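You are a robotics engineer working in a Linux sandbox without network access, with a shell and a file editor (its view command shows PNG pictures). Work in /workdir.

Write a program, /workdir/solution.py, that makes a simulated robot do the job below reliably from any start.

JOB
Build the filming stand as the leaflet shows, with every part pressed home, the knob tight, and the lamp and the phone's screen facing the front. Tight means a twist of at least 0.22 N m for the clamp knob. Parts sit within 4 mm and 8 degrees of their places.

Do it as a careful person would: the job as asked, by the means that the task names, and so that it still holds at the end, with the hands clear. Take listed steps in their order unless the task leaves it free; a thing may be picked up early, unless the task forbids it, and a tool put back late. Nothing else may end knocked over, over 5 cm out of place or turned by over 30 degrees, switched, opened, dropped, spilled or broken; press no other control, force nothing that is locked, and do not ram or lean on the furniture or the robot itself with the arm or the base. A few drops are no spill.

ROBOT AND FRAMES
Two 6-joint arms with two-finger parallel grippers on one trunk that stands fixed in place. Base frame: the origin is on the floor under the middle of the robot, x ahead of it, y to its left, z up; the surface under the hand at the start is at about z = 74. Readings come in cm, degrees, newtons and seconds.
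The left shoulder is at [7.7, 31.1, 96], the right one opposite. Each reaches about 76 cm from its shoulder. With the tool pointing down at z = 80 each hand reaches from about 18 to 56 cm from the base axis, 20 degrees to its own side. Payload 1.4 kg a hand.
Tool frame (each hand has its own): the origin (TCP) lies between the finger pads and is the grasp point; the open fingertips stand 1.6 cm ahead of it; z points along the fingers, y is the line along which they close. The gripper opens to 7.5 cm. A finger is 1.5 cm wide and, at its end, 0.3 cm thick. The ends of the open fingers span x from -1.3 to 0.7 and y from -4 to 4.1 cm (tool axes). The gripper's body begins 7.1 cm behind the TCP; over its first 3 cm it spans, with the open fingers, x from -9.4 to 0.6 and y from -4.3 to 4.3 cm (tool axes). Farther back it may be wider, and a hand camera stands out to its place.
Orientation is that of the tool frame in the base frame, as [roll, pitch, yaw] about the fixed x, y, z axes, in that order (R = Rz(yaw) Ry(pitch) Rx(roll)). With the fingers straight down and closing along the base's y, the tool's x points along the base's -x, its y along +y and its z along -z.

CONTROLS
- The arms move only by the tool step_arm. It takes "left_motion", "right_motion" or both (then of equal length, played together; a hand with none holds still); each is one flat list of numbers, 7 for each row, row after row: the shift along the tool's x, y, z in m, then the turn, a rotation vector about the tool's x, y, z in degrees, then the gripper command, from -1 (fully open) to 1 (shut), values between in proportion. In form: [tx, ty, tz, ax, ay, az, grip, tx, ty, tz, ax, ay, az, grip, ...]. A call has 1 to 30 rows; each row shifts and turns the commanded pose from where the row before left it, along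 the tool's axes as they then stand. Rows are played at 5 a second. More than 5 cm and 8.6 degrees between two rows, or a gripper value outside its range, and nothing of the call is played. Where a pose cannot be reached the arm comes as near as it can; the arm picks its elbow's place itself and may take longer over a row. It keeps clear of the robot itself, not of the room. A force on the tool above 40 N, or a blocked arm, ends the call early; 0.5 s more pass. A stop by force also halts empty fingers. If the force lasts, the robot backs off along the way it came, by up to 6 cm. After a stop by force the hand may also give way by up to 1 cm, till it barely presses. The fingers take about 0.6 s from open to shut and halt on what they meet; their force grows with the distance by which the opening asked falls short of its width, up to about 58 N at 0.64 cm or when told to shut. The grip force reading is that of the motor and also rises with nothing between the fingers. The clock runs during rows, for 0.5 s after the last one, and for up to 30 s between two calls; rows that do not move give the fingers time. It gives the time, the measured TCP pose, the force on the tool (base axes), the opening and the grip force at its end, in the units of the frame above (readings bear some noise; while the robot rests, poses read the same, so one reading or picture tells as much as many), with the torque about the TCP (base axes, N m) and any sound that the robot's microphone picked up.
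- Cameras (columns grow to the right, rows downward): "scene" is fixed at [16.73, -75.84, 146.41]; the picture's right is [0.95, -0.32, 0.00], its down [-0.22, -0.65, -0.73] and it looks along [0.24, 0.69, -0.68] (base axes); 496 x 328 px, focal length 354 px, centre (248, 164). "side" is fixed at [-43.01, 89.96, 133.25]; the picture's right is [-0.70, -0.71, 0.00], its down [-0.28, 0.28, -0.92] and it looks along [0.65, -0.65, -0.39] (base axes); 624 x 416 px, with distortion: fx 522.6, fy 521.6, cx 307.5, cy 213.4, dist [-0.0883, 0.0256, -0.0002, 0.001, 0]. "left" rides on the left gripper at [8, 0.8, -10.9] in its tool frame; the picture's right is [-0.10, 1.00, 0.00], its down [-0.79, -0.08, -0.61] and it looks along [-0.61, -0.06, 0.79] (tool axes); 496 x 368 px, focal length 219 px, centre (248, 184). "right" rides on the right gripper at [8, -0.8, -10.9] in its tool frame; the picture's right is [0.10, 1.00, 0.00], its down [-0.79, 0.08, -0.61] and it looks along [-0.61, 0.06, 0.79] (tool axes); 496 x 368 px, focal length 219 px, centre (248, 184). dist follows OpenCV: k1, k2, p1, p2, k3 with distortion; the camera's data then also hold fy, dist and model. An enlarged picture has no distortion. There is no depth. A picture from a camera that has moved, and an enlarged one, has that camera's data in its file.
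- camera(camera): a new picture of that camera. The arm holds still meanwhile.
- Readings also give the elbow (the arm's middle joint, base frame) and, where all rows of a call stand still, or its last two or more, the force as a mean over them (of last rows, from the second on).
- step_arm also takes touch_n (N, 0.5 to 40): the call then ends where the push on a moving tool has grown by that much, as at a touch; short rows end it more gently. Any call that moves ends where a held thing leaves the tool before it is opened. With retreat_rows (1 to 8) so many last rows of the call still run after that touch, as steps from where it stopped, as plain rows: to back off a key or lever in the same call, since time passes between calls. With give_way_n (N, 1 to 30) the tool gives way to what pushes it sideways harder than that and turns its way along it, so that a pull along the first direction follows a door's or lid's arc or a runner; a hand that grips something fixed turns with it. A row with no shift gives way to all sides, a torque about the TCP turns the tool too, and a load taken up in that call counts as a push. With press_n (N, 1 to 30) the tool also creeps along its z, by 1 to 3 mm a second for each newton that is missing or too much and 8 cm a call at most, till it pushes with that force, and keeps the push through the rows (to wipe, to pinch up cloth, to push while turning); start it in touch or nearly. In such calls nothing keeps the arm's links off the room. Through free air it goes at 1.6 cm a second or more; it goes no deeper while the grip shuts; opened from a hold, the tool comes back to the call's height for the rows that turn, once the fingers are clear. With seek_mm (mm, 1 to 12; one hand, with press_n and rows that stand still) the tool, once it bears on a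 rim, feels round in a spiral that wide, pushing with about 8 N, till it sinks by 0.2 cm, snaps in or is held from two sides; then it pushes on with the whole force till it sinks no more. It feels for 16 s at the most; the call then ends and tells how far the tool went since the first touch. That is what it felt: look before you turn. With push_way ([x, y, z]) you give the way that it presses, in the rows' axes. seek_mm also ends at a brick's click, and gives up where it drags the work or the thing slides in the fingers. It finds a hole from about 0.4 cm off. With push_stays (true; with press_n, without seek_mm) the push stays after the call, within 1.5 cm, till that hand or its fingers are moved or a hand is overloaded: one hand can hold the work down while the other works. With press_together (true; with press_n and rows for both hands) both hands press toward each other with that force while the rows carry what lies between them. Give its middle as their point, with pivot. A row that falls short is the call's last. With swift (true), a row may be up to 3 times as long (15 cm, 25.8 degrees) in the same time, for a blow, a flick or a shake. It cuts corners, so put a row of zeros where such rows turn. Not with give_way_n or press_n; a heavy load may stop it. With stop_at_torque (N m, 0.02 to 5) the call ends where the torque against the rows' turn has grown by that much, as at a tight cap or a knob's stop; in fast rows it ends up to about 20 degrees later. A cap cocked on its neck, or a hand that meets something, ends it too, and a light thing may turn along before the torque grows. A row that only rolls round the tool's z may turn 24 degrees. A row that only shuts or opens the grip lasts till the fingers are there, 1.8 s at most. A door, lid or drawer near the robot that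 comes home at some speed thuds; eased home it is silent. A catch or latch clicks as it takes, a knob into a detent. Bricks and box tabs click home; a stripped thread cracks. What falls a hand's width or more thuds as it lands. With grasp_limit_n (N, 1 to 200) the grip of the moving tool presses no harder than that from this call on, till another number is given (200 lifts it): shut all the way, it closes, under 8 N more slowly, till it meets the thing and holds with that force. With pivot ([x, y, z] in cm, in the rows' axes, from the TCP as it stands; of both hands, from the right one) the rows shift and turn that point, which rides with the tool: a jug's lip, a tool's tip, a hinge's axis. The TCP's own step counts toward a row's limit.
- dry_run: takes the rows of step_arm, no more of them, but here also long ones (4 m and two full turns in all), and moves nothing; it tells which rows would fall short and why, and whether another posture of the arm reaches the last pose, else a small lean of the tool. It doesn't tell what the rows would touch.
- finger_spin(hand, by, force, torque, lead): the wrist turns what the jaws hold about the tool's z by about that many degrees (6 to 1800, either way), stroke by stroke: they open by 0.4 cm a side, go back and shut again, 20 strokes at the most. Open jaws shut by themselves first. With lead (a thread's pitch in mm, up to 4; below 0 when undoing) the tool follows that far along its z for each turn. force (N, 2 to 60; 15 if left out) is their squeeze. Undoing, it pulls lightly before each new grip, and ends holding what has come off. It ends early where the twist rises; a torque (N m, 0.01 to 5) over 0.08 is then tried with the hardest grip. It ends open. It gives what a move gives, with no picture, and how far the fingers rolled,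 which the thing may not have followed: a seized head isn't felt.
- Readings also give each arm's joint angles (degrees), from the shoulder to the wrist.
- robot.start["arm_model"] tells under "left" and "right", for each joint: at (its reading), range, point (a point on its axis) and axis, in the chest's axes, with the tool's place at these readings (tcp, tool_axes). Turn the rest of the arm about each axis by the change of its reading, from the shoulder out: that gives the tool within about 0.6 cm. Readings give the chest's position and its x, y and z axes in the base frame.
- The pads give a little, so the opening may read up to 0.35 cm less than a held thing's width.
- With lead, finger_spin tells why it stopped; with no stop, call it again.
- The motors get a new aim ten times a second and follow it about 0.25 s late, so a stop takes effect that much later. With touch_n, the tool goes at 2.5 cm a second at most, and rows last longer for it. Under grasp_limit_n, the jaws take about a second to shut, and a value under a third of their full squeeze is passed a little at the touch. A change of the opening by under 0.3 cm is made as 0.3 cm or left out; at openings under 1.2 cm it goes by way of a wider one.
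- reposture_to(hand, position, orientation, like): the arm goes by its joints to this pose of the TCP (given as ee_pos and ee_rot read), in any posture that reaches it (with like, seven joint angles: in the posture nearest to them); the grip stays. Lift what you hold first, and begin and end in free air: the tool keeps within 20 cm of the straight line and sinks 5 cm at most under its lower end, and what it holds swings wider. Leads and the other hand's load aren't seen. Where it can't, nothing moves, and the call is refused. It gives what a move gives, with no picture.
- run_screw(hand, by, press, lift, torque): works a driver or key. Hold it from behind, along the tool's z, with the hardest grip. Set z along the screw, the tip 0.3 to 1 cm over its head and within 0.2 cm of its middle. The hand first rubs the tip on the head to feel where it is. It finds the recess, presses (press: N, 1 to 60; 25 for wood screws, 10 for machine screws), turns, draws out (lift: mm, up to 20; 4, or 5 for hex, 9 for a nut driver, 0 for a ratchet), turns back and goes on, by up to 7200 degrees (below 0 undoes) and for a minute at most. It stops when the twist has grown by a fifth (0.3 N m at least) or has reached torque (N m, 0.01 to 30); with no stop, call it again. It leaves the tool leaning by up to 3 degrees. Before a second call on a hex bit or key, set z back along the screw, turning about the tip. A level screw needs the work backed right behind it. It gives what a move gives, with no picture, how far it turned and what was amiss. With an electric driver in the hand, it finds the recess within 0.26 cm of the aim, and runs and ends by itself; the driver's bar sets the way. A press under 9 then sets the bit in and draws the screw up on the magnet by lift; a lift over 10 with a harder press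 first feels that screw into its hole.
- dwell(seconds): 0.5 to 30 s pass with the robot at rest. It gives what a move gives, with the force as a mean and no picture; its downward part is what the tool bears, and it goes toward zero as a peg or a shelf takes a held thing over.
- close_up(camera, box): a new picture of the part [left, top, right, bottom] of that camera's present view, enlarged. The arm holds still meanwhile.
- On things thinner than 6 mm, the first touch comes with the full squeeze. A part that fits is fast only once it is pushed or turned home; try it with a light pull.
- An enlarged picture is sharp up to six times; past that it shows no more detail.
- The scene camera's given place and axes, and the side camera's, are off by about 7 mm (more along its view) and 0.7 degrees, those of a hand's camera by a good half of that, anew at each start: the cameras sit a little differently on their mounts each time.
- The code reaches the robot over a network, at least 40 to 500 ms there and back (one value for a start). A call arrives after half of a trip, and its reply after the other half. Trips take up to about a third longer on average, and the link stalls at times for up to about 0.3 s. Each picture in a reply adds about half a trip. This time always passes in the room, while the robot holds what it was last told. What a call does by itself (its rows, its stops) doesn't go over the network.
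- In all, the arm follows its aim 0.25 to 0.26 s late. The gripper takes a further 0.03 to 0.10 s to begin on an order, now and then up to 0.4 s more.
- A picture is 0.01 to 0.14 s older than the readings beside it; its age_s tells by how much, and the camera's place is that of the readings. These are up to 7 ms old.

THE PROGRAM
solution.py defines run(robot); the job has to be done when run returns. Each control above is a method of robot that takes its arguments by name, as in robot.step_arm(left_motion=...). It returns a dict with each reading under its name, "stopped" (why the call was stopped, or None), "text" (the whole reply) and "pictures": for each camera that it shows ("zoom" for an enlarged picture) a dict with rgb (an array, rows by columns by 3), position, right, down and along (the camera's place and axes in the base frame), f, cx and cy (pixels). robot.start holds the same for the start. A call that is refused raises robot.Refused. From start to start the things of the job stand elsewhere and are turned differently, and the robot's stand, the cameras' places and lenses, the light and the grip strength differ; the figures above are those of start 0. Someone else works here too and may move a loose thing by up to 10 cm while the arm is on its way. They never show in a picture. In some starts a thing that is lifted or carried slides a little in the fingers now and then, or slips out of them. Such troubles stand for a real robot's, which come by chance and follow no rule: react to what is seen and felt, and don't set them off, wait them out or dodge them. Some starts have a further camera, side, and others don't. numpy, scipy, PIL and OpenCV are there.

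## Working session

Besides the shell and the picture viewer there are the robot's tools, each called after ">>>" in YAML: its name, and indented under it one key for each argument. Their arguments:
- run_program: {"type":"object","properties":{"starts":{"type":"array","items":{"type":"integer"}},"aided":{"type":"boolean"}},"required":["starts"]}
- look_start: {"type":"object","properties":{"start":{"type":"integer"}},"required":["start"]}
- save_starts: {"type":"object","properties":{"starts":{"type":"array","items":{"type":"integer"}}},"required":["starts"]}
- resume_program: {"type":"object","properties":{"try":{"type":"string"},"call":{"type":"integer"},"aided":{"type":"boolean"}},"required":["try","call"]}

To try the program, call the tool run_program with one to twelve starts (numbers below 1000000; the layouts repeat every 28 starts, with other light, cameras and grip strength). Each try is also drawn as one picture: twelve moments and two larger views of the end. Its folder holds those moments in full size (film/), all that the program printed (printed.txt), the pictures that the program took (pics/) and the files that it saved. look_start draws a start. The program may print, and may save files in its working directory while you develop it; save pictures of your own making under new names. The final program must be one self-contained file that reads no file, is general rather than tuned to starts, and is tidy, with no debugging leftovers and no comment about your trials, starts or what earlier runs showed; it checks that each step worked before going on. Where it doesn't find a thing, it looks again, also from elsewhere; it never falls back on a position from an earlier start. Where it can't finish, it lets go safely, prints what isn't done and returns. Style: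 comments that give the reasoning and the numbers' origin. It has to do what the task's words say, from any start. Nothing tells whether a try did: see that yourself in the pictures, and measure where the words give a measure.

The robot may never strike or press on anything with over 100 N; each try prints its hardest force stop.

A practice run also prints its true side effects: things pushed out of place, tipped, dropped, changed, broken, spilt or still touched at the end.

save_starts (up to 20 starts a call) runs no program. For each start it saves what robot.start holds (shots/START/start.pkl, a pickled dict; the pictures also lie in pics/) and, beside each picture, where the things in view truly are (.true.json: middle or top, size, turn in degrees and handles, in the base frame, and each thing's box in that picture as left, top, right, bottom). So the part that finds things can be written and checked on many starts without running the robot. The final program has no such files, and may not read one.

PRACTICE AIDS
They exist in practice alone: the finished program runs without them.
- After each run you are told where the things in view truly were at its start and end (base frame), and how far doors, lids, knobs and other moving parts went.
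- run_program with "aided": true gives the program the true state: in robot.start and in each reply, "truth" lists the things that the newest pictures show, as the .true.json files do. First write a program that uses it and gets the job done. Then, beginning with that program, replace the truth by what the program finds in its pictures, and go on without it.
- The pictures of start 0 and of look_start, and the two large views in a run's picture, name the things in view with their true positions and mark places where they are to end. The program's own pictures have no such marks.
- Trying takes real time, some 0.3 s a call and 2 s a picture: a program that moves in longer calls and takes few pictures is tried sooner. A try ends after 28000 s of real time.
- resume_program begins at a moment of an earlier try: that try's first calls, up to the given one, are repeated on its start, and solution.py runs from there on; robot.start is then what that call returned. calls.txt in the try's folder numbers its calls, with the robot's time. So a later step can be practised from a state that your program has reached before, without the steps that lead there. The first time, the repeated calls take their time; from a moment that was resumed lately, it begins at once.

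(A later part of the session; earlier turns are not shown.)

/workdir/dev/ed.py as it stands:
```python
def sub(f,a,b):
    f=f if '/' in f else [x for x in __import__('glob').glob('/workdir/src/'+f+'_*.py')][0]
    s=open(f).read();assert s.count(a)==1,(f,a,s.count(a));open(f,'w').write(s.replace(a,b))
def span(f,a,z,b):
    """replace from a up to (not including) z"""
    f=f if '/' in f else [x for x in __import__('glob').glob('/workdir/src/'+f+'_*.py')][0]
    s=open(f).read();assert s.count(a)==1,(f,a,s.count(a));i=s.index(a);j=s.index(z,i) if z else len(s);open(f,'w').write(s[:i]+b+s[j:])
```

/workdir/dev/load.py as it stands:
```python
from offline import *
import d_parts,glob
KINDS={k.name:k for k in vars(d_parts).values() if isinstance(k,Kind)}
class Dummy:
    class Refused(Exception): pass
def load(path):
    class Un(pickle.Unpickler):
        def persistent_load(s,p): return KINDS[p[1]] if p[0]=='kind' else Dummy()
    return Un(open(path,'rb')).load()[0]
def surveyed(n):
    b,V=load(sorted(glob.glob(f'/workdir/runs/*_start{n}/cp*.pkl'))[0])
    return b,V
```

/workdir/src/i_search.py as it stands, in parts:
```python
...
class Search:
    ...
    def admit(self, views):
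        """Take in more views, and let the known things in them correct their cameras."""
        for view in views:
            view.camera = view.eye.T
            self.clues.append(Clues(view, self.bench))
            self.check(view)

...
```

```bash
cd /workdir && wc -l src/*.py && cat dev/s4.py && cat s4
```

```text
   261 src/a_geom.py
   197 src/b_vision.py
    88 src/c_kinematics.py
   175 src/d_parts.py
   113 src/e_belief.py
   192 src/f_arm.py
   268 src/g_bench.py
   445 src/h_plan.py
   413 src/i_search.py
   176 src/j_scout.py
   508 src/k_job.py
  2836 total
# offline take_stock on recorded views: s4.py START... (env TRACE=1, ALL=1, PIC=1)
from load import *
import j_scout,os,glob,re,harness
from j_scout import Scout
from s2 import err
def stock(n):
    for d in sorted(glob.glob(f'/workdir/runs/*_start{n}'))[::-1]:
        m=re.search(r'CHECKPOINT (\d+) stock',open(d+'/log.txt').read())
        if m:
            class Un(pickle.Unpickler):
                def persistent_load(s,p): return harness.KINDS[p[1]] if p[0]=='kind' else None
            sc,far,near=Un(open(f'{d}/cp{m[1]}.pkl','rb')).load()[0]
            for t in sc.bench.things: t.shape=t.kind.shape
            return sc,far,near
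    b,V=surveyed(n)
    for v in V[:7]: v.covers.append((TRUNK,inv(v.camera)))
    return Scout(b),V[1:7],V[7:]
def run(n):
    sc,far,near=stock(n);b=sc.bench;t0=time.time();o=[];adopt,admit,place=Search.adopt,Search.admit,Scout.calibrate
    def logged(s,k,r):
        e=err(b,k,r.T,n)
        if e or os.environ.get('ALL'): o.append(f"{k.name[:7]} {r.score:.2f}{'c'*int(r.clear)} {e};")
        return adopt(s,k,r)
    def adm(s,v):
        r=admit(s,v);o.append(f'[{len(r)}/{len(v)}]');return r
    def off():
        e=[t.middle-min((u['centre'] for u in fulltruth(n%28) if NAMES[u['name']] is t.kind),key=lambda c:norm(c-t.middle)) for t in b.things if t.kind not in(LEAFLET,WORK_BOARD)]
        return np.median(e,0)[:2].round(1) if e else ''
    def pl(s,groups):
        best,up=Search.best,b.belief.update;seen=[];used=[]
        def bs(q,k):
            r=best(q,k)
            if r.score>.2: seen.append(f'{q.clues[0].view.name[0]}{k.name[:3]}{r.score*100:.0f}')
            return r
        Search.best=bs;b.belief.update=lambda *a:(used.append(1),up(*a));place(s,groups);Search.best=best;del b.belief.update
        d=[b.belief.covariance(v.eye.jacobian(v.ground(v.size/2,BOARD))-far[2].eye.jacobian(v.ground(v.size/2,BOARD))) for v in near]
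        o.append(f'[{len(used)}/{len(seen)} d{max(math.sqrt(c[0,0]+c[1,1]) for c in d):.1f}]')
        if os.environ.get('TRACE'): print(*seen)
    Search.admit,Search.adopt,Scout.calibrate=adm,logged,pl
    search,missing=sc.take_stock(far,near);Search.admit,Search.adopt,Scout.calibrate=admit,adopt,place
    print(n,f'{time.time()-t0:.0f}s off',off(),*o,*['NO '+k.name for k in missing],'doubt',sum(not t.sure for t in b.things)-1,flush=True)
    if os.environ.get('PIC'):
        for v in far+near: v.camera=v.eye.T
        mont([draw(v,[(t.kind.shape,t.T) for t in b.things if t.kind is not WORK_BOARD]) for v in near],'v/a.png',4,size=(400,300))
if __name__=='__main__':
    for n in sys.argv[1:]: run(int(n))
#!/bin/bash
cd /workdir; a=(${@:-41 42 43 45 47 49 50 52 54 56 59 62 68 100 101 102 103 104}); h=$(( (${#a[@]}+1)/2 ))
./py dev/s4.py ${a[@]:0:$h} > /tmp/o1 2>&1 & ./py dev/s4.py ${a[@]:$h} > /tmp/o2 2>&1; wait; cat /tmp/o1 /tmp/o2 | sed "s, 0\.\([0-9][0-9]\), \1,g; s, ;,;,g"
```

```bash
cd /workdir && cat src/j_scout.py
```

```text
from i_search import *

# --------------------------------------------------------------------------------------
# Where to look: over the whole table at first, then closely at each thing before it is taken.
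# --------------------------------------------------------------------------------------
LANDMARKS = [PARTS_BLOCK, PHONE_BLOCK, BASE, LONG_ARM, MEDIUM_ARM, SHORT_ARM]
SMALL_PARTS = [PHONE, KNOB, SLEEVE, SLEEVE, SLEEVE, WINDSCREEN, REMOTE, LAMP, CRADLE, COLUMN, MICROPHONE]
FAINT = 0.12  # true fits score 0.2 to 0.6, chance ones seldom over 0.15
# Points in the board's frame at which the hands' cameras are aimed; each sees some 15 cm round its point.
STATIONS = [(-35, 11), (-33, -11), (-11, -11), (-11, 11), (11, 11), (11, -11), (33, -11), (35, 11)]


def patch_of_table(T, wide, deep):
    return apply(T, [(x * wide / 2, y * deep / 2, z) for x in (-1, 1) for y in (-1, 1) for z in (0, 3)])


class Scout:
    def __init__(self, bench):
        self.bench = bench

    def scene_tiles(self):
        """Enlarged pictures of the board and the table round it, from the fixed camera."""
        return [self.bench.picture("scene", patch_of_table(self.bench.board.T @ shift(x, y), 36, 25))
                for x in (-36, 0, 36) for y in (-11, 14)]

    def hand_views(self, points, avoid=(), margin=16):
        bench, views = self.bench, []
        for point in points:
            try:
                arm = bench.go_look(point, 38, avoid)
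                views.append(bench.keep(bench.picture(arm.side, point[None], margin)))
            except Trouble as trouble:
                print(f"Leaving out a view: {trouble}.")
        return views

    def stations(self, further=1.0):
        return apply(self.bench.board.T, [(further * x, further * y, 0) for x, y in STATIONS])

    def locate_board(self):
        bench = self.bench
        for name in sorted(bench.eyes.keys() - SIDES):
            search = Search(bench, [bench.picture(name)])
            share, T = find_board(search.clues[0])
            if share > 0.3:
                result = fit([search.clues[0].view], [(WORK_BOARD.shape, np.eye(4))], T, spread(0.8, 0.8, 0.2, 0.3, 0.3, 1))
                return search.adopt(WORK_BOARD, result)
        raise Trouble("the work board is not to be seen")

    def survey(self):
        bench = self.bench
        bench.things = []
        # Until the things are known, the arms keep above the tallest, a column standing in its block.
        tallest = BOARD - TABLE + 16.1
        bench.unseen = [(Shape(box(70, 160, 0, tallest, "black"), None), shift(52, 0, TABLE))]
        for arm in bench.arms.values():
            bench.calibrate_eye(arm)
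            bench.park(arm)
        board = self.locate_board()
        leaflet_zone = Shape(box(120, 20, 0, 27, "black", (0, 38)), None), board.T
        bench.unseen = [(Shape(box(120, 44, 0, tallest, "black", (0, 8)), None), board.T), leaflet_zone]
        views = self.scene_tiles()
        if bench.picture("scene").unhidden(self.stations(), []).mean() < 0.8:
            # A parked arm is in the camera's way; stretched forward, it hides another part of the board.
            arm = bench.arms["left" if bench.eyes["scene"].T[1, 3] > 0 else "right"]
            bench.go(arm, shift(*foot(arm.side)) @ shift(24, 0, 4) @ turn(Y, 180))
            views += self.scene_tiles()
        self.clear_up(*self.take_stock(views, self.hand_views(self.stations())))
        bench.unseen = [] if bench.all(LEAFLET) else [leaflet_zone]
        for thing in bench.things:
            if thing is not board:
                bench.lay(thing)

    def calibrate(self, groups):
        """Correct the cameras and the arms' readings by the large things, which all lie flat on the board.

        Each group of views is searched by itself. Sightings that agree are of one thing and tie their
        cameras together; one that agrees with no other, as a wrong one would, stays by itself.
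        """
        bench, sightings, marks = self.bench, [], []
        for views in groups:
            search = Search(bench, views, askew=2.5 if views[0].name in SIDES else 0.5)
            for kind in LANDMARKS:
                result = search.best(PHONE_IN_BLOCK if kind is PHONE_BLOCK else kind)
                for view in search.showing(kind, result.T)[:1] if result.score > 0.25 else ():
                    sightings.append((result, kind, view, inv(view.camera) @ result.T))
        floor = spread(0.08, 0.08, 0.15, 0.6, 0.6, 0.5)
        for result, kind, view, seen in sorted(sightings, key=lambda sighting: -sighting[0].score):
            T = view.eye.T @ seen
            flat = shift(*T[:2, 3], BOARD) @ turn(Z, heading(T[:, 0]))
            marks.append(Thing(kind, bench.room, flat, spread(5, 5, 0.05, 0.2, 0.2, 10)))
            for mark in marks:
                H, off = mark.jacobian(T[:3, 3]) - view.eye.jacobian(T[:3, 3]), between(mark.T, T)
                if mark.kind is kind and off @ inv(bench.belief.covariance(H) + result.cov + floor) @ off < 22:
                    bench.belief.update(H, inv(result.cov), inv(result.cov) @ off, floor)
                    break

    def take_stock(self, far_views, near_views):
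        """Find what these views show. Returns the search and the kinds that are missing."""
        self.calibrate([far_views] + [[view] for view in near_views])
        search = Search(self.bench, far_views + near_views)
        missing = search.collect(LANDMARKS, 0.2)
        for view in near_views:
            search.check(view)
        return search, search.collect(missing + [LEAFLET] + SMALL_PARTS, FAINT)

    def clear_up(self, search, missing):
        """Take closer views of what is in doubt, and wider ones while something is missing; then seek both anew."""
        bench = self.bench
        for further in (1.3, 0.6, 1.0):
            doubtful = [t for t in bench.things if not t.sure and t.kind not in (WORK_BOARD, LEAFLET)]
            lacking = set(missing) - {LEAFLET}
            if not lacking and (further == 1.0 or not doubtful):
                break
            for point, margin in [(t.middle, t.shape.reach + 5) for t in doubtful] + [(p, 16) for p in self.stations(further) if lacking]:
                eyes = [clue.view.camera[:3, 3] for clue in search.clues if clue.view.holds(clue.view.project(point), 40)]
                search.admit(self.hand_views([point], eyes[-2:], margin))
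            bench.things = [t for t in bench.things if t not in doubtful]
            missing = search.collect(missing + [t.kind for t in doubtful], FAINT)

    def look_for(self, thing, views, doubted=()):
        """Seek a thing in some views and believe a fair fit; the doubted things are not taken as known."""
        bench, known = self.bench, self.bench.things
        bench.things = [t for t in known if t is not thing and t not in doubted and not bench.rides_on(t, thing)]
        try:
            search = Search(bench, views, thing.tumbled)
            result = search.best(thing.kind, thing.T)
            if result.score > FAINT:
                search.adopt(thing.kind, result, thing)
                bench.lay(thing)
        finally:
            bench.things = known
        return result

    def confirm(self, thing):
        """Look at a thing from near, and from further sides while it is not clear how it lies."""
        bench, kind, views = self.bench, thing.kind, []
        while len(views) < 3:
            arm = bench.go_look(thing.middle, 21 + kind.shape.reach / 2, [view.camera[:3, 3] for view in views])
            views.append(bench.keep(bench.picture(arm.side, thing.corners, 4)))
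            bench.observe(views[-1], thing, 0.5, NUDGE if len(views) == 1 else None)
            result = self.look_for(thing, views)
            if result.score > 0.25 and result.clear or result.score < FAINT and len(views) > 1:
                break
        return result.score > FAINT

    def seek(self, thing):
        """Find a thing that is not where it was thought to be: nearby at first, then anywhere, then from other sides."""
        bench, here, eyes = self.bench, np.r_[thing.middle[:2], BOARD], []
        for points in ([here], self.stations(), self.stations(1.3)):
            views = self.hand_views(points, eyes)
            eyes += [view.camera[:3, 3] for view in views]
            for arm in bench.arms.values():
                bench.park(arm)
            views += self.scene_tiles() if len(points) > 1 else [bench.picture("scene", patch_of_table(shift(*here), 28, 28))]
            # What has only been seen from afar may be this very thing, taken for another.
            doubted = [t for t in bench.things if not (t.checked or t.sure) and t.kind in SMALL_PARTS and t.kind is not thing.kind]
            for others in ([], doubted)[:1 + bool(doubted)]:
                if self.look_for(thing, views, others).score > FAINT and self.confirm(thing):
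                    return True
        return False

    def inspect(self, thing):
        """Make sure of where and how a loose thing lies."""
        if not (thing.checked or self.confirm(thing) or self.seek(thing)):
            raise Trouble(f"the {thing.name} is nowhere to be seen")
        thing.checked, thing.tumbled = True, False

    def missing(self, kind):
        """Seek a thing that has not been seen at all."""
        thing = Thing(kind, self.bench.room, self.bench.board.T @ kind.rests[0], spread(2, 2, 2, 5, 5, 5))
        self.bench.things.append(thing)
        if not self.seek(thing):
            self.bench.things.remove(thing)
            raise Trouble(f"no {kind.name} is to be seen")
        thing.checked = True
        return thing
```

```bash
cd /workdir && cat src/i_search.py
```

```text
from h_plan import *

# --------------------------------------------------------------------------------------
# Finding things wherever and however they lie. Poses are guessed by laying a model edge on
# an edge in a picture, judged by edges and colours in all views, and the best are fitted.
# --------------------------------------------------------------------------------------
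# Hue and its half-width, least and most saturation, least and most brightness, with the bench top as
# grey of brightness 1. The ranges hold nine tenths of what each colour shows in light, shade and glare.
COLOURS = {"black": (0, 180, 0, 0.3, 0, 0.68), "dark": (0, 180, 0, 0.15, 0.15, 0.83), "mat": (0, 180, 0, 0.12, 0.7, 1.2),
           "metal": (0, 180, 0, 0.3, 0.5, 9), "light": (0, 180, 0, 0.28, 0.35, 9), "white": (0, 180, 0, 0.14, 1.15, 9),
           "red": (2, 7, 0.3, 1, 0.25, 9), "orange": (24, 4, 0.62, 1, 0.3, 9), "yellow": (40, 4, 0.5, 1, 0.35, 9),
           "blue": (221, 12, 0.3, 1, 0.25, 9), "purple": (290, 45, 0.18, 1, 0.2, 9), "wood": (30, 5, 0.3, 0.58, 0.35, 9),
           "hole": (0, 180, 0.2, 1, 0, 0.9), "led": (0, 180, 0, 0.55, 1.0, 9), "phone": (0, 180, 0, 1, 0, 1.1),
           "bench": (0, 180, 0, 0.3, 0.65, 1.6)}
SUPPORTS = (WORK_BOARD, PHONE_BLOCK, PHONE_IN_BLOCK, PARTS_BLOCK, BASE)  # flat things that others may lie on
# The holes in which parts stand: 2.2 cm deep for the column, 1.4 for a peg, 1.7 for the phone.
PEG_HOLES = [(PHONE_BLOCK, shift(1.8, 0, 0.8) @ turn(Z, 90)), (PARTS_BLOCK, shift(3, 0, 0.8)), (PARTS_BLOCK, shift(-3, -6, 0.8))]
HOLES = {COLUMN: [(PARTS_BLOCK, shift(-3, 7))], PHONE: [(PHONE_BLOCK, shift(-2, 0, 0.45) @ turn(Z, 90))],
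         CRADLE: PEG_HOLES, LAMP: PEG_HOLES, MICROPHONE: PEG_HOLES}
# Things whose front and back have one outline: the colour of the back, and points on it.
BACKS = {PHONE: ("purple", [(x, 0.45, z) for x in range(-6, 7, 2) for z in (3.5, 5, 6)]),
         LAMP: ("black", [(x, 1.0, z) for x in range(-2, 3) for z in (3.2, 4.3, 5.4)])}
DIRECTIONS = np.array([(math.sqrt(1 - z * z) * math.cos(2.4 * k), math.sqrt(1 - z * z) * math.sin(2.4 * k), z)
                       for k, z in enumerate(np.linspace(-0.992, 0.992, 128))])


def likeness(hsv, ranges):
    """1 within a colour's ranges, falling to 0 outside."""
    hue, half, least_s, most_s, least_v, most_v = np.moveaxis(np.asarray(ranges, np.float32), -1, 0)
    off = np.abs((hsv[..., 0] * np.float32(1.5) - hue + 180) % 360 - 180)
    s, v = hsv[..., 1] / np.float32(250), hsv[..., 2] / np.float32(80)
    excess = np.max([(off - half) / 5, (least_s - s) / 0.1, (s - most_s) / 0.1, (least_v - v) / 0.2, (v - most_v) / 0.2], 0)
    return np.clip(1 - excess, 0, 1)


class Looks:
    """For each direction from which a kind is seen: some points on its edges, on its faces and just outside it."""

    def __init__(self, kind):
        shape, rows = kind.shape, []
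        points, normals, colours = surface(shape.solids, shape.reach / 7)
        inner = np.minimum(cKDTree(shape.point).query(points)[0] / 0.25, 1) ** 2
        ranges = np.array([COLOURS[colour] for colour in colours])
        for direction in DIRECTIONS:
            eye = shape.middle + 9000 * direction
            edge, along, out, _ = shape.outline(eye, 1 + len(shape.point) // 400)
            halo = edge + 0.9 * out
            halo = halo[~shape.hides(halo - 50 * direction, eye) & out.any(1)]
            i = np.linspace(0, len(edge) - 1, 56).astype(int)
            area = (0.01 + inner) * np.maximum(normals @ direction, 0) * ~shape.hides(points + 0.02 * normals, eye)
            j = np.searchsorted(np.cumsum(area), (np.arange(24) + 0.5) / 24 * area.sum())
            rows.append((edge[i], along[i], np.r_[points[j], halo[np.linspace(0, len(halo) - 1, 16).astype(int)]],
                         np.r_[ranges[j], [COLOURS["bench"]] * 16]))
        self.edges, self.along, self.faces, self.ranges = (np.array(column, np.float32) for column in zip(*rows))
        self.keys = [c for c in sorted(set(colours)) if np.mean(colours == c) > 0.15 and c != "phone"]


looks = functools.lru_cache(None)(Looks)


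class Clues:
    """A view's edges and colours, and the part of it that the robot and the known things account for."""

    def __init__(self, view, bench):
        self.view = view
        image = view.smooth(0.8)
        gx, gy = (cv2.Sobel(image, cv2.CV_32F, *order, scale=0.25) for order in ((1, 0), (0, 1)))
        size = np.hypot(gx, gy)
        gx, gy = (np.take_along_axis(g, size.argmax(2)[..., None], 2)[..., 0] for g in (gx, gy))
        floor = 2.5 * np.percentile(size.max(2), 35) + 0.04 * image.mean(2)
        edges = cv2.Canny(np.int16(100 * gx / floor), np.int16(100 * gy / floor), 60, 110, L2gradient=True) > 0
        # The direction of an edge is averaged over some pixels, as twice its angle.
        doubled = cv2.GaussianBlur(np.dstack([gx * gx - gy * gy, 2 * gx * gy]), (0, 0), 1.5)
        angle = (np.arctan2(doubled[..., 1], doubled[..., 0]) / 2 + math.pi / 2) % math.pi
        self.pixels, self.angles = np.argwhere(edges)[:, ::-1], angle[edges]
        # nearness[k]: pixels to the next edge that runs within 17 degrees of k eighths of a half turn.
        self.nearness = np.array([np.minimum(cv2.distanceTransform(
            np.uint8(~(edges & (np.abs((angle * 8 / math.pi - k + 4) % 8 - 4) < 0.75))), cv2.DIST_L2, 3), 255)
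            for k in range(8)], np.uint8)
        self.explain(bench.standing())
        grid = np.mgrid[:view.size[0]:6, :view.size[1]:6].reshape(2, -1).T
        ground = view.ground(grid, BOARD)
        grid = grid[bench.on_table(ground) & self.bare[grid[:, 1], grid[:, 0]] & ~TRUNK.hides(ground, view.camera[:3, 3])]
        # Colours are taken against the bench top's grey. That is a little above the median, for most parts are darker.
        # A view that shows little of the bench goes by the camera's last one.
        if len(grid) > 1000 or view.name not in bench.greys:
            bench.greys[view.name] = np.percentile(image[grid[:, 1], grid[:, 0]] if len(grid) > 20 else image.reshape(-1, 3), 60, axis=0)
        self.hsv = np.uint8(np.minimum(cv2.cvtColor(image / bench.greys[view.name], cv2.COLOR_RGB2HSV) * (1 / 1.5, 250, 80), 255))

    def explain(self, things):
        view = self.view
        view.camera = view.eye.T
        known, filled = np.zeros((2, *view.size[::-1]), np.uint8)

        def fill(mask, shape, T):
            for solid in shape.solids:
                corners = apply(T, solid.corners)
                if (apply(inv(view.camera), corners)[:, 2] > 0).any():
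                    cv2.fillConvexPoly(mask, cv2.convexHull(np.int32(view.project(corners).round())), 1)

        for shape, T in view.covers:
            fill(known, shape, view.camera @ T)
        for centre, radius in view.balls:
            depth = apply(inv(view.camera), centre)[2]
            if depth > radius:
                cv2.circle(known, np.int32(view.project(centre)).tolist(), int(view.f * radius / depth), 1, -1)
        for thing in things:
            if thing.kind is not WORK_BOARD:
                fill(filled if thing.kind in SUPPORTS else known, thing.kind.body, thing.T)
            if thing.kind in SUPPORTS:
                points, along, _, _ = thing.kind.shape.outline(apply(inv(thing.T), view.camera[:3, 3]), 2)
                ends = apply(thing.T, points[:, None] + along[:, None] * thing.kind.shape.step * np.array([[-1], [1]]))
                cv2.polylines(known, np.int32(view.project(ends).round()), False, 1)
        self.open = cv2.dilate(known, np.ones((5, 5), np.uint8)) == 0
        self.open[[0, -1]] = self.open[:, [0, -1]] = False
        self.bare = self.open & (filled == 0)

    def at(self, pixels):
        pixels = np.clip(np.rint(pixels), 0, self.view.size - 1).astype(int)
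        return pixels[..., 1], pixels[..., 0]

    def judge(self, kind, poses, tolerance):
        """For each pose: the matched and the open share of its edges, of its faces and of its surroundings."""
        view, look = self.view, looks(kind)
        T = (inv(view.camera) @ poses).astype(np.float32)
        middle = apply(T, kind.shape.middle[None])[:, 0]
        seen = np.argmin(np.einsum("nij,ni->nj", T[:, :3, :3], middle) @ DIRECTIONS.T, 1)
        points, along, faces = apply(T, look.edges[seen]), look.along[seen] @ np.swapaxes(T[:, :3, :3], 1, 2), apply(T, look.faces[seen])
        depth = np.maximum(points[..., 2:], 1)
        flat = points[..., :2] / depth
        run = along[..., :2] - flat * along[..., 2:]
        at = self.at(flat * view.f + view.centre)
        off = self.nearness[(np.rint(np.arctan2(run[..., 1], run[..., 0]) * (8 / math.pi)).astype(int) % 8, *at)]
        edges, edges_open = np.exp(-0.5 * (off / (1 + tolerance * view.f / depth[..., 0])) ** 2), self.open[at]
        at = self.at(faces[..., :2] / np.maximum(faces[..., 2:], 1) * view.f + view.centre)
        colours = likeness(self.hsv[at], look.ranges[seen])
        terms = (edges, edges_open), (colours[:, :24], self.open[at][:, :24]), (colours[:, 24:], self.bare[at][:, 24:])
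        return np.array([[(value * counts).mean(1), counts.mean(1)] for value, counts in terms])

    def guess(self, kind, bench, level):
        """Poses in which one of the kind's level edges lies on an open edge beside one of its colours."""
        view, look = self.view, looks(kind)
        if kind is LEAFLET:
            # It is full of edges; but it stands behind the board and faces the robot.
            return np.array([bench.board.T @ shift(x, y) @ turn(Z, yaw) @ kind.rests[0]
                             for x, y, yaw in RANDOM.uniform((-25, 24, -15), (25, 44, 15), (2500, 3))])
        seeds = np.flatnonzero(self.open[self.at(self.pixels)] & bench.on_table(view.ground(self.pixels, BOARD + 1)))
        across = np.c_[-np.sin(self.angles[seeds]), np.cos(self.angles[seeds])]
        beside = self.hsv[self.at(self.pixels[seeds] + np.multiply.outer((-3, 3), across))]
        seeds = seeds[np.max([likeness(beside, COLOURS[key]) for key in look.keys], (0, 1), initial=0) > 0.7]
        if len(seeds) < 15:
            return np.zeros((0, 4, 4))
        seeds = RANDOM.choice(seeds, min(6 * len(seeds), 12000 if kind.shape.reach > 20 else 3500))
        pixels, angles = self.pixels[seeds], self.angles[seeds]
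        # The first rest is the most common one. Now and then a small thing leans on another.
        poses = np.array(kind.rests)[RANDOM.integers(len(kind.rests), size=len(seeds)) * (RANDOM.random(len(seeds)) < 0.7)]
        leans = RANDOM.uniform(-0.6, 0.6, len(seeds)) * (RANDOM.random(len(seeds)) < 0.25) * (kind.shape.reach < 8.5)
        poses[:, :3] = rotations(leans[:, None] * np.eye(3)[RANDOM.integers(2, size=len(seeds))]) @ poses[:, :3]
        poses[:, 2, 3] -= apply(poses, kind.body.corners)[..., 2].min(1)
        side = RANDOM.choice(np.flatnonzero(DIRECTIONS[:, 2] > 0.5), len(seeds))
        seen = np.argmax(np.einsum("nij,ni->nj", poses[:, :3, :3], DIRECTIONS[side]) @ DIRECTIONS.T, 1)
        along = look.along[seen] @ np.swapaxes(poses[:, :3, :3], 1, 2)
        rows, which = np.arange(len(seeds)), (RANDOM.random(along.shape[:2]) * (np.abs(along[..., 2]) < 0.3)).argmax(1)
        point, along = apply(poses, look.edges[seen, which][:, None])[:, 0], along[rows, which]
        height = level(view.ground(pixels, BOARD + point[:, 2])) + point[:, 2]
        spot = view.ground(pixels, height)
        run = view.ground(pixels + np.c_[np.cos(angles), np.sin(angles)], height) - spot
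        yaw = np.arctan2(run[:, 1], run[:, 0]) - np.arctan2(along[:, 1], along[:, 0]) + math.pi * RANDOM.integers(2, size=len(seeds))
        motion = np.tile(np.eye(4), (len(seeds), 1, 1))
        motion[:, :3, :3] = rotations(np.outer(yaw, Z))
        motion[:, :3, 3] = spot - apply(motion, point[:, None])[:, 0]
        return motion @ poses


class Search:
    """A search for things in some views. askew: by how many degrees their camera may still be out."""

    def __init__(self, bench, views, tumbled=False, askew=0.0):
        self.bench, self.tumbled, self.askew, self.clues = bench, tumbled, askew, [Clues(view, bench) for view in views]
        self._map_heights()

    def _map_heights(self):
        """Heights of what a thing may lie on, on a grid of 0.25 cm; each is shrunk by one cell."""
        self.heights = np.full((480, 720), TABLE, np.float32)
        solids = [apply(t.T, solid.corners) for t in self.bench.standing() if t.kind is not LEAFLET for solid in t.kind.body.solids]
        for corners in sorted(solids, key=lambda corners: corners[:, 2].max()):
            # Nothing lies on what is as narrow and tall as the stand or the phone.
            if corners[:, 2].max() < BOARD + 4:
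                cv2.fillConvexPoly(self.heights, cv2.convexHull(np.int32(4 * corners[:, [1, 0]] + (360.5, 0.5))), corners[:, 2].max())
        self.heights = cv2.erode(self.heights, np.ones((3, 3), np.uint8))

    def level(self, points):
        cells = np.clip(np.rint(4 * points[..., :2] + (0, 360)), 0, (479, 719)).astype(int)
        return self.heights[cells[..., 0], cells[..., 1]]

    def dropped(self, kind, poses):
        probes = apply(poses, kind.probes[:120])
        poses = poses.copy()
        poses[:, 2, 3] += (self.level(probes) - probes[..., 2]).max(1)
        return poses

    def odds(self, kind, poses):
        """Unless it has fallen, a thing needs more evidence for lying otherwise than steadily or standing in a hole."""
        return np.where((np.abs(poses[:, 2, 2] - kind.rests[0][2, 2]) < 0.5) | (poses[:, 2, 2] > 0.9) | self.tumbled, 1, 0.7)

    def matches(self, kind, poses, tolerance, clues=None):
        """For each pose: how well its edges match, and how well its colours do. What no view shows matches poorly."""
        sums = np.tile(np.array([[[0.06], [0.3]], [[0.06], [0.3]], [[0.06], [0.1]]]), len(poses))
        middles = apply(poses, kind.shape.middle[None])[:, 0]
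        for clue in clues or self.clues:
            view = clue.view
            margin = kind.shape.reach * view.f / np.linalg.norm(middles - view.camera[:3, 3], axis=1)
            near = np.flatnonzero(view.holds(view.project(middles), -0.7 * margin[:, None]))
            if len(near):
                sums[..., near] += clue.judge(kind, poses[near], tolerance)
        edges, colours, halo = sums[:, 0] / sums[:, 1]
        return edges, (0.2 + 0.8 * colours) * (0.3 + 0.7 * halo)

    def judge(self, kind, poses, tolerance, clues=None):
        return np.prod(self.matches(kind, poses, tolerance, clues), 0) * self.odds(kind, poses)

    def unlike(self, kind, poses, scores, count):
        """The best few poses that differ from each other."""
        order, chosen = np.argsort(-scores), []
        marks = kind.shape.middle + 0.6 * np.diag(kind.shape.high - kind.shape.middle)
        places = apply(poses[order], marks)
        while len(order) and len(chosen) < count:
            chosen.append(order[0])
            twins = apply(poses[order[0]] @ kind.symmetries, marks)
            far = np.linalg.norm(places[:, None] - twins, axis=-1).max(2).min(1) > 0.4 + 0.15 * kind.shape.reach
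            order, places = order[far], places[far]
        return poses[chosen]

    def flattened(self, kind, T):
        """A pose laid flat in the nearest of the kind's ways to rest, and the angle that this takes."""
        ups = (np.array(kind.rests)[:, None] @ kind.symmetries)[..., 2, :3].reshape(-1, 3) @ T[:3, :3].T
        flat = about(apply(T, kind.shape.middle), swing(ups[ups[:, 2].argmax()], Z)) @ T
        return self.dropped(kind, flat[None])[0], apart(T, flat)[1]

    def refine(self, kind, poses, lean):
        """Let each pose creep toward a better match, leaning too if it may."""
        reach, middle = kind.shape.reach, kind.shape.middle
        for scale in (1.0, 0.8, 0.6, 0.4, 0.25):
            step = scale * (0.25 + 0.04 * reach)
            trials = np.repeat(poses, 40, 0)
            noise = RANDOM.normal(size=(len(trials), 5)) * (RANDOM.random((len(trials), 5)) < 0.6)
            noise[::40] = 0
            centres = apply(trials, middle[None])[:, 0] + step * noise[:, :3] * (1, 1, 0)
            trials[:, :3, :3] = rotations(noise[:, [3, 4, 2]] * (0.15 * scale * lean, 0.15 * scale * lean, step / reach)) @ trials[:, :3, :3]
            trials[:, :3, 3] = centres - trials[:, :3, :3] @ middle
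            trials = self.dropped(kind, trials)
            scores = self.judge(kind, trials, 0.6 * step).reshape(-1, 40)
            poses = trials.reshape(-1, 40, 4, 4)[np.arange(len(poses)), scores.argmax(1)]
        return poses, scores.max(1)

    def showing(self, kind, T, share=0.25):
        """The views that hold a good part of a thing at a pose, the sharpest first."""
        probes = apply(T, kind.probes)
        views = [(clue.view, clue.view.holds(clue.view.project(probes)).mean()) for clue in self.clues]
        views.sort(key=lambda pair: -pair[1] ** 2 * pair[0].f / norm(pair[0].camera[:3, 3] - T[:3, 3]))
        return [view for view, part in views if part > share]

    def best(self, kind, *hints):
        """The likeliest pose of one more thing of this kind, as a fit with a score; hints are tried as well."""
        self._map_heights()
        tolerance, guesses = 0.15 + 0.03 * kind.shape.reach, []
        for clue in self.clues:
            clue.explain(self.bench.standing())
            # The phone can only stand in its slot, unless it has fallen.
            poses = clue.guess(kind, self.bench, self.level) if kind is not PHONE or self.tumbled else ()
            if len(poses):
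                guesses += list(poses[np.argsort(-self.judge(kind, poses, tolerance, [clue]))[:150]])
        poses = [block.T @ hole @ turn(Z, angle) for holder, hole in HOLES.get(kind, []) for block in self.bench.all(holder)
                 for angle in range(0, 90 if kind is PHONE else 360 // kind.turns, 90)]
        if poses:
            poses = list(self.unlike(kind, np.array(poses), self.judge(kind, np.array(poses), tolerance), 2))
        results = [self.weigh(kind, T, 1) for T in poses + list(hints)]
        if guesses:
            guesses, leans = self.dropped(kind, np.array(guesses)), kind not in SUPPORTS and kind is not LEAFLET
            guesses = self.unlike(kind, guesses, self.judge(kind, guesses, tolerance), 12)
            for lean in range(1 + leans):
                leaders = self.unlike(kind, *self.refine(kind, guesses, lean), 2)
                # A thing turned end for end or on its back has much the same outline, so these are tried too.
                flips = [about(kind.shape.middle, turn(axis, 180)) for axis in (X, Y, Z)]
                flips = [T for T in leaders[0] @ np.array(flips)
                         if kind is not LEAFLET and max(rest[2, :3] @ T[2, :3] for rest in kind.rests) > 0.8]
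                for T in self.unlike(kind, *self.refine(kind, np.array([*leaders, *flips]), lean), 3):
                    results.append(self.weigh(kind, T, 4 if lean else 0.7))
                    # Leaning takes more evidence where nothing known props the thing up.
                    flat, angle = self.flattened(kind, results[-1].T)
                    laid = self.dropped(kind, results[-1].T[None])[0]
                    if lean and apply(laid, kind.shape.middle)[2] > apply(flat, kind.shape.middle)[2] - 0.05:
                        results[-1].score *= 0.72
        best = max(results, key=lambda result: result.score, default=Fit(None, None, None, 0, 0))
        # It is clear how the thing lies unless another way to lie at that place fits nearly as well.
        rivals = [r.score for r in results if norm(np.ptp(apply(np.array([r.T, best.T]), kind.shape.middle[None]), axis=0)) < 3
                  and min(apart(r.T, best.T @ S)[1] for S in kind.symmetries) > 25]
        best.clear = best.score > 1.25 * max(rivals, default=0) and (kind not in BACKS or self.facing(kind, best.T) > 0.08)
        return best

    def weigh(self, kind, T, lean):
        """Fit a pose, which may lean by some degrees, and score it. Each view may be 1 mm out, so each has its own say."""
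        views, items, hiders = self.showing(kind, T, 0.1)[:5], [(kind.shape, np.eye(4))], self.bench.hiders()
        if kind in BACKS and self.facing(kind, T) < 0:
            T = T @ turn(Z, 180)
        play = 0.2 + 0.02 * kind.shape.reach
        cov = spread(play, play, play, lean + self.askew, lean + self.askew, 3)
        # To a camera that is askew, a thing on the table is nearer or further than it seems.
        sight = math.radians(self.askew) * (T[:3, 3] - self.clues[0].view.camera[:3, 3])
        cov[:3, :3] += np.outer(sight, sight)
        result = fit(views, items, T, cov, hiders)
        singles = [fit([view], items, result.T, spread(0.1, 0.1, 0.1, 0.4, 0.4, 0.4), hiders, rounds=2) for view in views]
        support = sum(f.support * f.count for f in singles) / (10 + sum(f.count for f in singles))
        # Colour has already picked the candidates; between them, edges tell best.
        (edges,), (look,) = self.matches(kind, result.T[None], 0.1)
        result.score = support * edges ** 2 * math.sqrt(look) * self.odds(kind, result.T[None])[0]
        return result

    def facing(self, kind, T):
        """Above 0 if the views show the back's colour on the back rather than on the front."""
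        colour, back = BACKS[kind]
        evidence, hiders = 0.0, self.bench.hiders(*self.bench.all(kind))
        for clue, side in itertools.product(self.clues, (1, -1)):
            points = apply(T, np.array(back) * (1, side, 1))
            squarely = max(0, side * T[:3, 1] @ unit(clue.view.camera[:3, 3] - points.mean(0)) - 0.15)
            alike = likeness(clue.hsv[clue.at(clue.view.project(points))], COLOURS[colour])
            evidence += side * squarely * np.mean((alike - 0.45) * clue.view.unhidden(points, hiders))
        return evidence

    def admit(self, views):
        """Take in more views, and let the known things in them correct their cameras."""
        for view in views:
            view.camera = view.eye.T
            self.clues.append(Clues(view, self.bench))
            self.check(view)

    def check(self, view):
        for thing in sorted(self.bench.standing(), key=lambda t: -t.shape.reach):
            if thing.kind is WORK_BOARD or thing.sure and view.holds(view.project(apply(thing.T, thing.kind.probes))).mean() > 0.25:
                self.bench.observe(view, thing, 0.45)

    def collect(self, kinds, least):
        """Seek things of these kinds; returns the kinds that were not found.

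        The large ones come first, for parts lie on them, and the leaflet has pictures of parts. Then
        the best fit is always believed first, so that no weak one covers another thing.
        """
        missing = []
        for large in (True, False):
            wanted, fits = [kind for kind in kinds if (kind in SUPPORTS or kind is LEAFLET) == large], {}
            while wanted:
                for kind in wanted:
                    fits[kind] = fits.get(kind) or self.best(PHONE_IN_BLOCK if kind is PHONE_BLOCK else kind)
                kind = max(wanted, key=lambda k: fits[k].score)
                if fits[kind].score < least:
                    break
                wanted.remove(kind)
                thing = self.adopt(kind, fits.pop(kind))
                fits = {k: f for k, f in fits.items()
                        if not f.score or thing.kind.body.distance(apply(inv(thing.T) @ f.T, k.probes)).min() > 0.3}
            missing += wanted
        return missing

    def settled(self, kind, T):
        """A fitted pose laid on what is under it, flat if it nearly is, and how far that may be out."""
        laid, angle = self.flattened(kind, T)
        flat = kind in SUPPORTS or angle < 3.5
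        if not flat:
            laid = self.dropped(kind, T[None])[0]
        if kind in SUPPORTS:
            return laid, spread(2, 2, 0.03, 0.1, 0.1, 3)
        # What would have to be lifted far for that stands in a hole.
        if laid[2, 3] > T[2, 3] + 0.9:
            return T, spread(2, 2, 0.3, 5, 5, 5)
        return laid, spread(2, 2, 0.1, 2, 2, 5) if flat else spread(2, 2, 0.1 + 0.03 * kind.shape.reach, 5, 5, 5)

    def adopt(self, kind, result, thing=None):
        """Believe a fit: tie the thing to the camera that shows it best, then let the other views check it."""
        bench, views = self.bench, self.showing(kind, result.T)
        T, cov = self.settled(kind, result.T)
        if thing is None:
            thing = Thing(kind, bench.room, T, cov)
            bench.things.append(thing)
        thing.reset(bench.room, T, cov)
        thing.sure = result.clear and result.score > 0.38
        for view in views[:1]:
            H = thing.jacobian(T[:3, 3]) - view.eye.jacobian(T[:3, 3])
            bench.belief.update(H, inv(result.cov), inv(result.cov) @ between(T, result.T), spread(0.06, 0.06, 0.1, 0.5, 0.5, 0.4))
        for view in views[1:5]:
            bench.observe(view, thing)
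        return thing


def find_board(clue):
    """The board's edges are faint, but all round them its grey is bluer and darker than the table's beige."""
    view, along = clue.view, (np.arange(14) + 0.5) / 7 - 1
    rims = [[(42 * a, s * (17.5 + out), 0) for a in along] for out in (-1.2, 1.2) for s in (1, -1)]
    ends = [[(s * (42 + out), 17.5 * a, 0) for a in along] for out in (-1.2, 1.2) for s in (1, -1)]
    pairs = np.concatenate([np.reshape(rims, (2, -1, 3)), np.reshape(ends, (2, -1, 3))], 1)
    # A plan of the table in cells of 0.5 cm, from x = -20 and y = -90.
    pixels = view.project(np.dstack([*np.mgrid[-20:110:0.5, -90:90:0.5], np.full((260, 360), BOARD - 0.3)]))
    plan = np.log(view.sample(pixels, 1.0) + 5)
    blue, light = plan[..., 2] - plan[..., 0], np.where(clue.open[clue.at(pixels)], plan[..., 1], np.nan)
    x, y = (np.ravel(cells)[:, None] for cells in np.mgrid[90:180, 110:250])
    best = 0.0, None
    for yaw in np.arange(-110, -69.9, 1.25):
        inside, outside = ((x + dx, y + dy) for dx, dy, _ in np.rint(2 * apply(turn(Z, yaw), pairs)).astype(int).transpose(0, 2, 1))
        bluer, darker = blue[inside] - blue[outside], light[outside] - light[inside]
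        score = ((bluer > 0.05) & (bluer < 0.3) & (darker > 0.03) & (darker < 0.45)).mean(1)
        near = score > score.max() - 0.03
        if score.max() > best[0]:
            best = score.max(), shift(np.median(x[near]) / 2 - 20, np.median(y[near]) / 2 - 90, TABLE) @ turn(Z, yaw)
    return best
```

```bash
cd /workdir && ./py - <<'E'
from ed import *
sub('dev/s4.py',"sum(not t.sure for t in b.things)-1","sum(not getattr(t,'sure',0) for t in b.things)-1")
sub('dev/s4.py',"r=admit(s,v);o.append(f'[{len(r)}/{len(v)}]');return r","return admit(s,v)")
E
time ./s4
```

```text
41 32s off [-1.   0.1] [12/15 d0.6] doubt 9
42 31s off [ 0.2 -0.2] [13/15 d0.3] doubt 10
43 31s off [ 0.8 -0.1] [8/16 d2.5] doubt 7
45 33s off [-0.2  0.4] [10/16 d0.4] sleeve 32 0.8cm tilt 13/0 BAD; doubt 9
47 32s off [-0.2  0.2] [6/8 d0.9] shutter 32c 0.3cm tilt 9/0 BAD; cradle 31 1.3cm tilt 89/90 BAD; NO leaflet NO sleeve doubt 9
49 27s off [0.3 0. ] [8/12 d0.3] doubt 9
50 32s off [-0.8 -0.3] [10/14 d0.9] column 21c 11.0cm tilt 93/90 BAD; doubt 9
52 33s off [-0.2 -0.3] [11/15 d0.4] NO windscreen doubt 5
54 34s off [-0.7 -0. ] [13/14 d0.4] doubt 7
56 34s off [0.  0.1] [12/17 d0.3] doubt 6
59 28s off [ 0.8 -0.1] [8/10 d0.4] sleeve 38c 0.8cm tilt 6/0 BAD; cradle 36c 27.9cm tilt 69/90 BAD; microph 19c 3.2cm tilt 94/95 BAD; NO column doubt 12
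62 27s off [ 0.1 -0. ] [10/12 d0.2] medium  24c 0.8cm tilt 11/0 BAD; shutter 46c 0.3cm tilt 8/0 BAD; doubt 9
68 57s off [-1.6  8.1] [7/17 d3.7] parts b 15c 9.1cm tilt 2/0 BAD; phone b 13 1.7cm tilt 0/0 BAD; sleeve 36c 4.0cm tilt 0/0 BAD; clamp k 29c 1.2cm tilt 2/0 BAD; lamp 27 89.4cm tilt 91/0 BAD; shutter 24c 11.1cm tilt 1/0 BAD; phone 16c 1.8cm tilt 4/0 BAD; short a 15c 3.1cm tilt 2/0 BAD; sleeve 12c 35.1cm tilt 2/0 BAD; NO long arm NO medium arm NO sleeve NO windscreen NO column NO microphone doubt 12
100 34s off [ 0.8 -0. ] [11/18 d1.6] cradle 19c 27.4cm tilt 104/0 BAD; doubt 9
101 36s off [0.4 0.4] [12/17 d0.5] doubt 9
102 32s off [-0.   0.1] [12/17 d0.4] doubt 11
103 34s off [-0.5 -0.1] [10/15 d0.8] doubt 9
104 48s off [1.1 0. ] [14/16 d0.3] doubt 6
real	5m30.753s
user	10m10.750s
sys	0m0.409s
```

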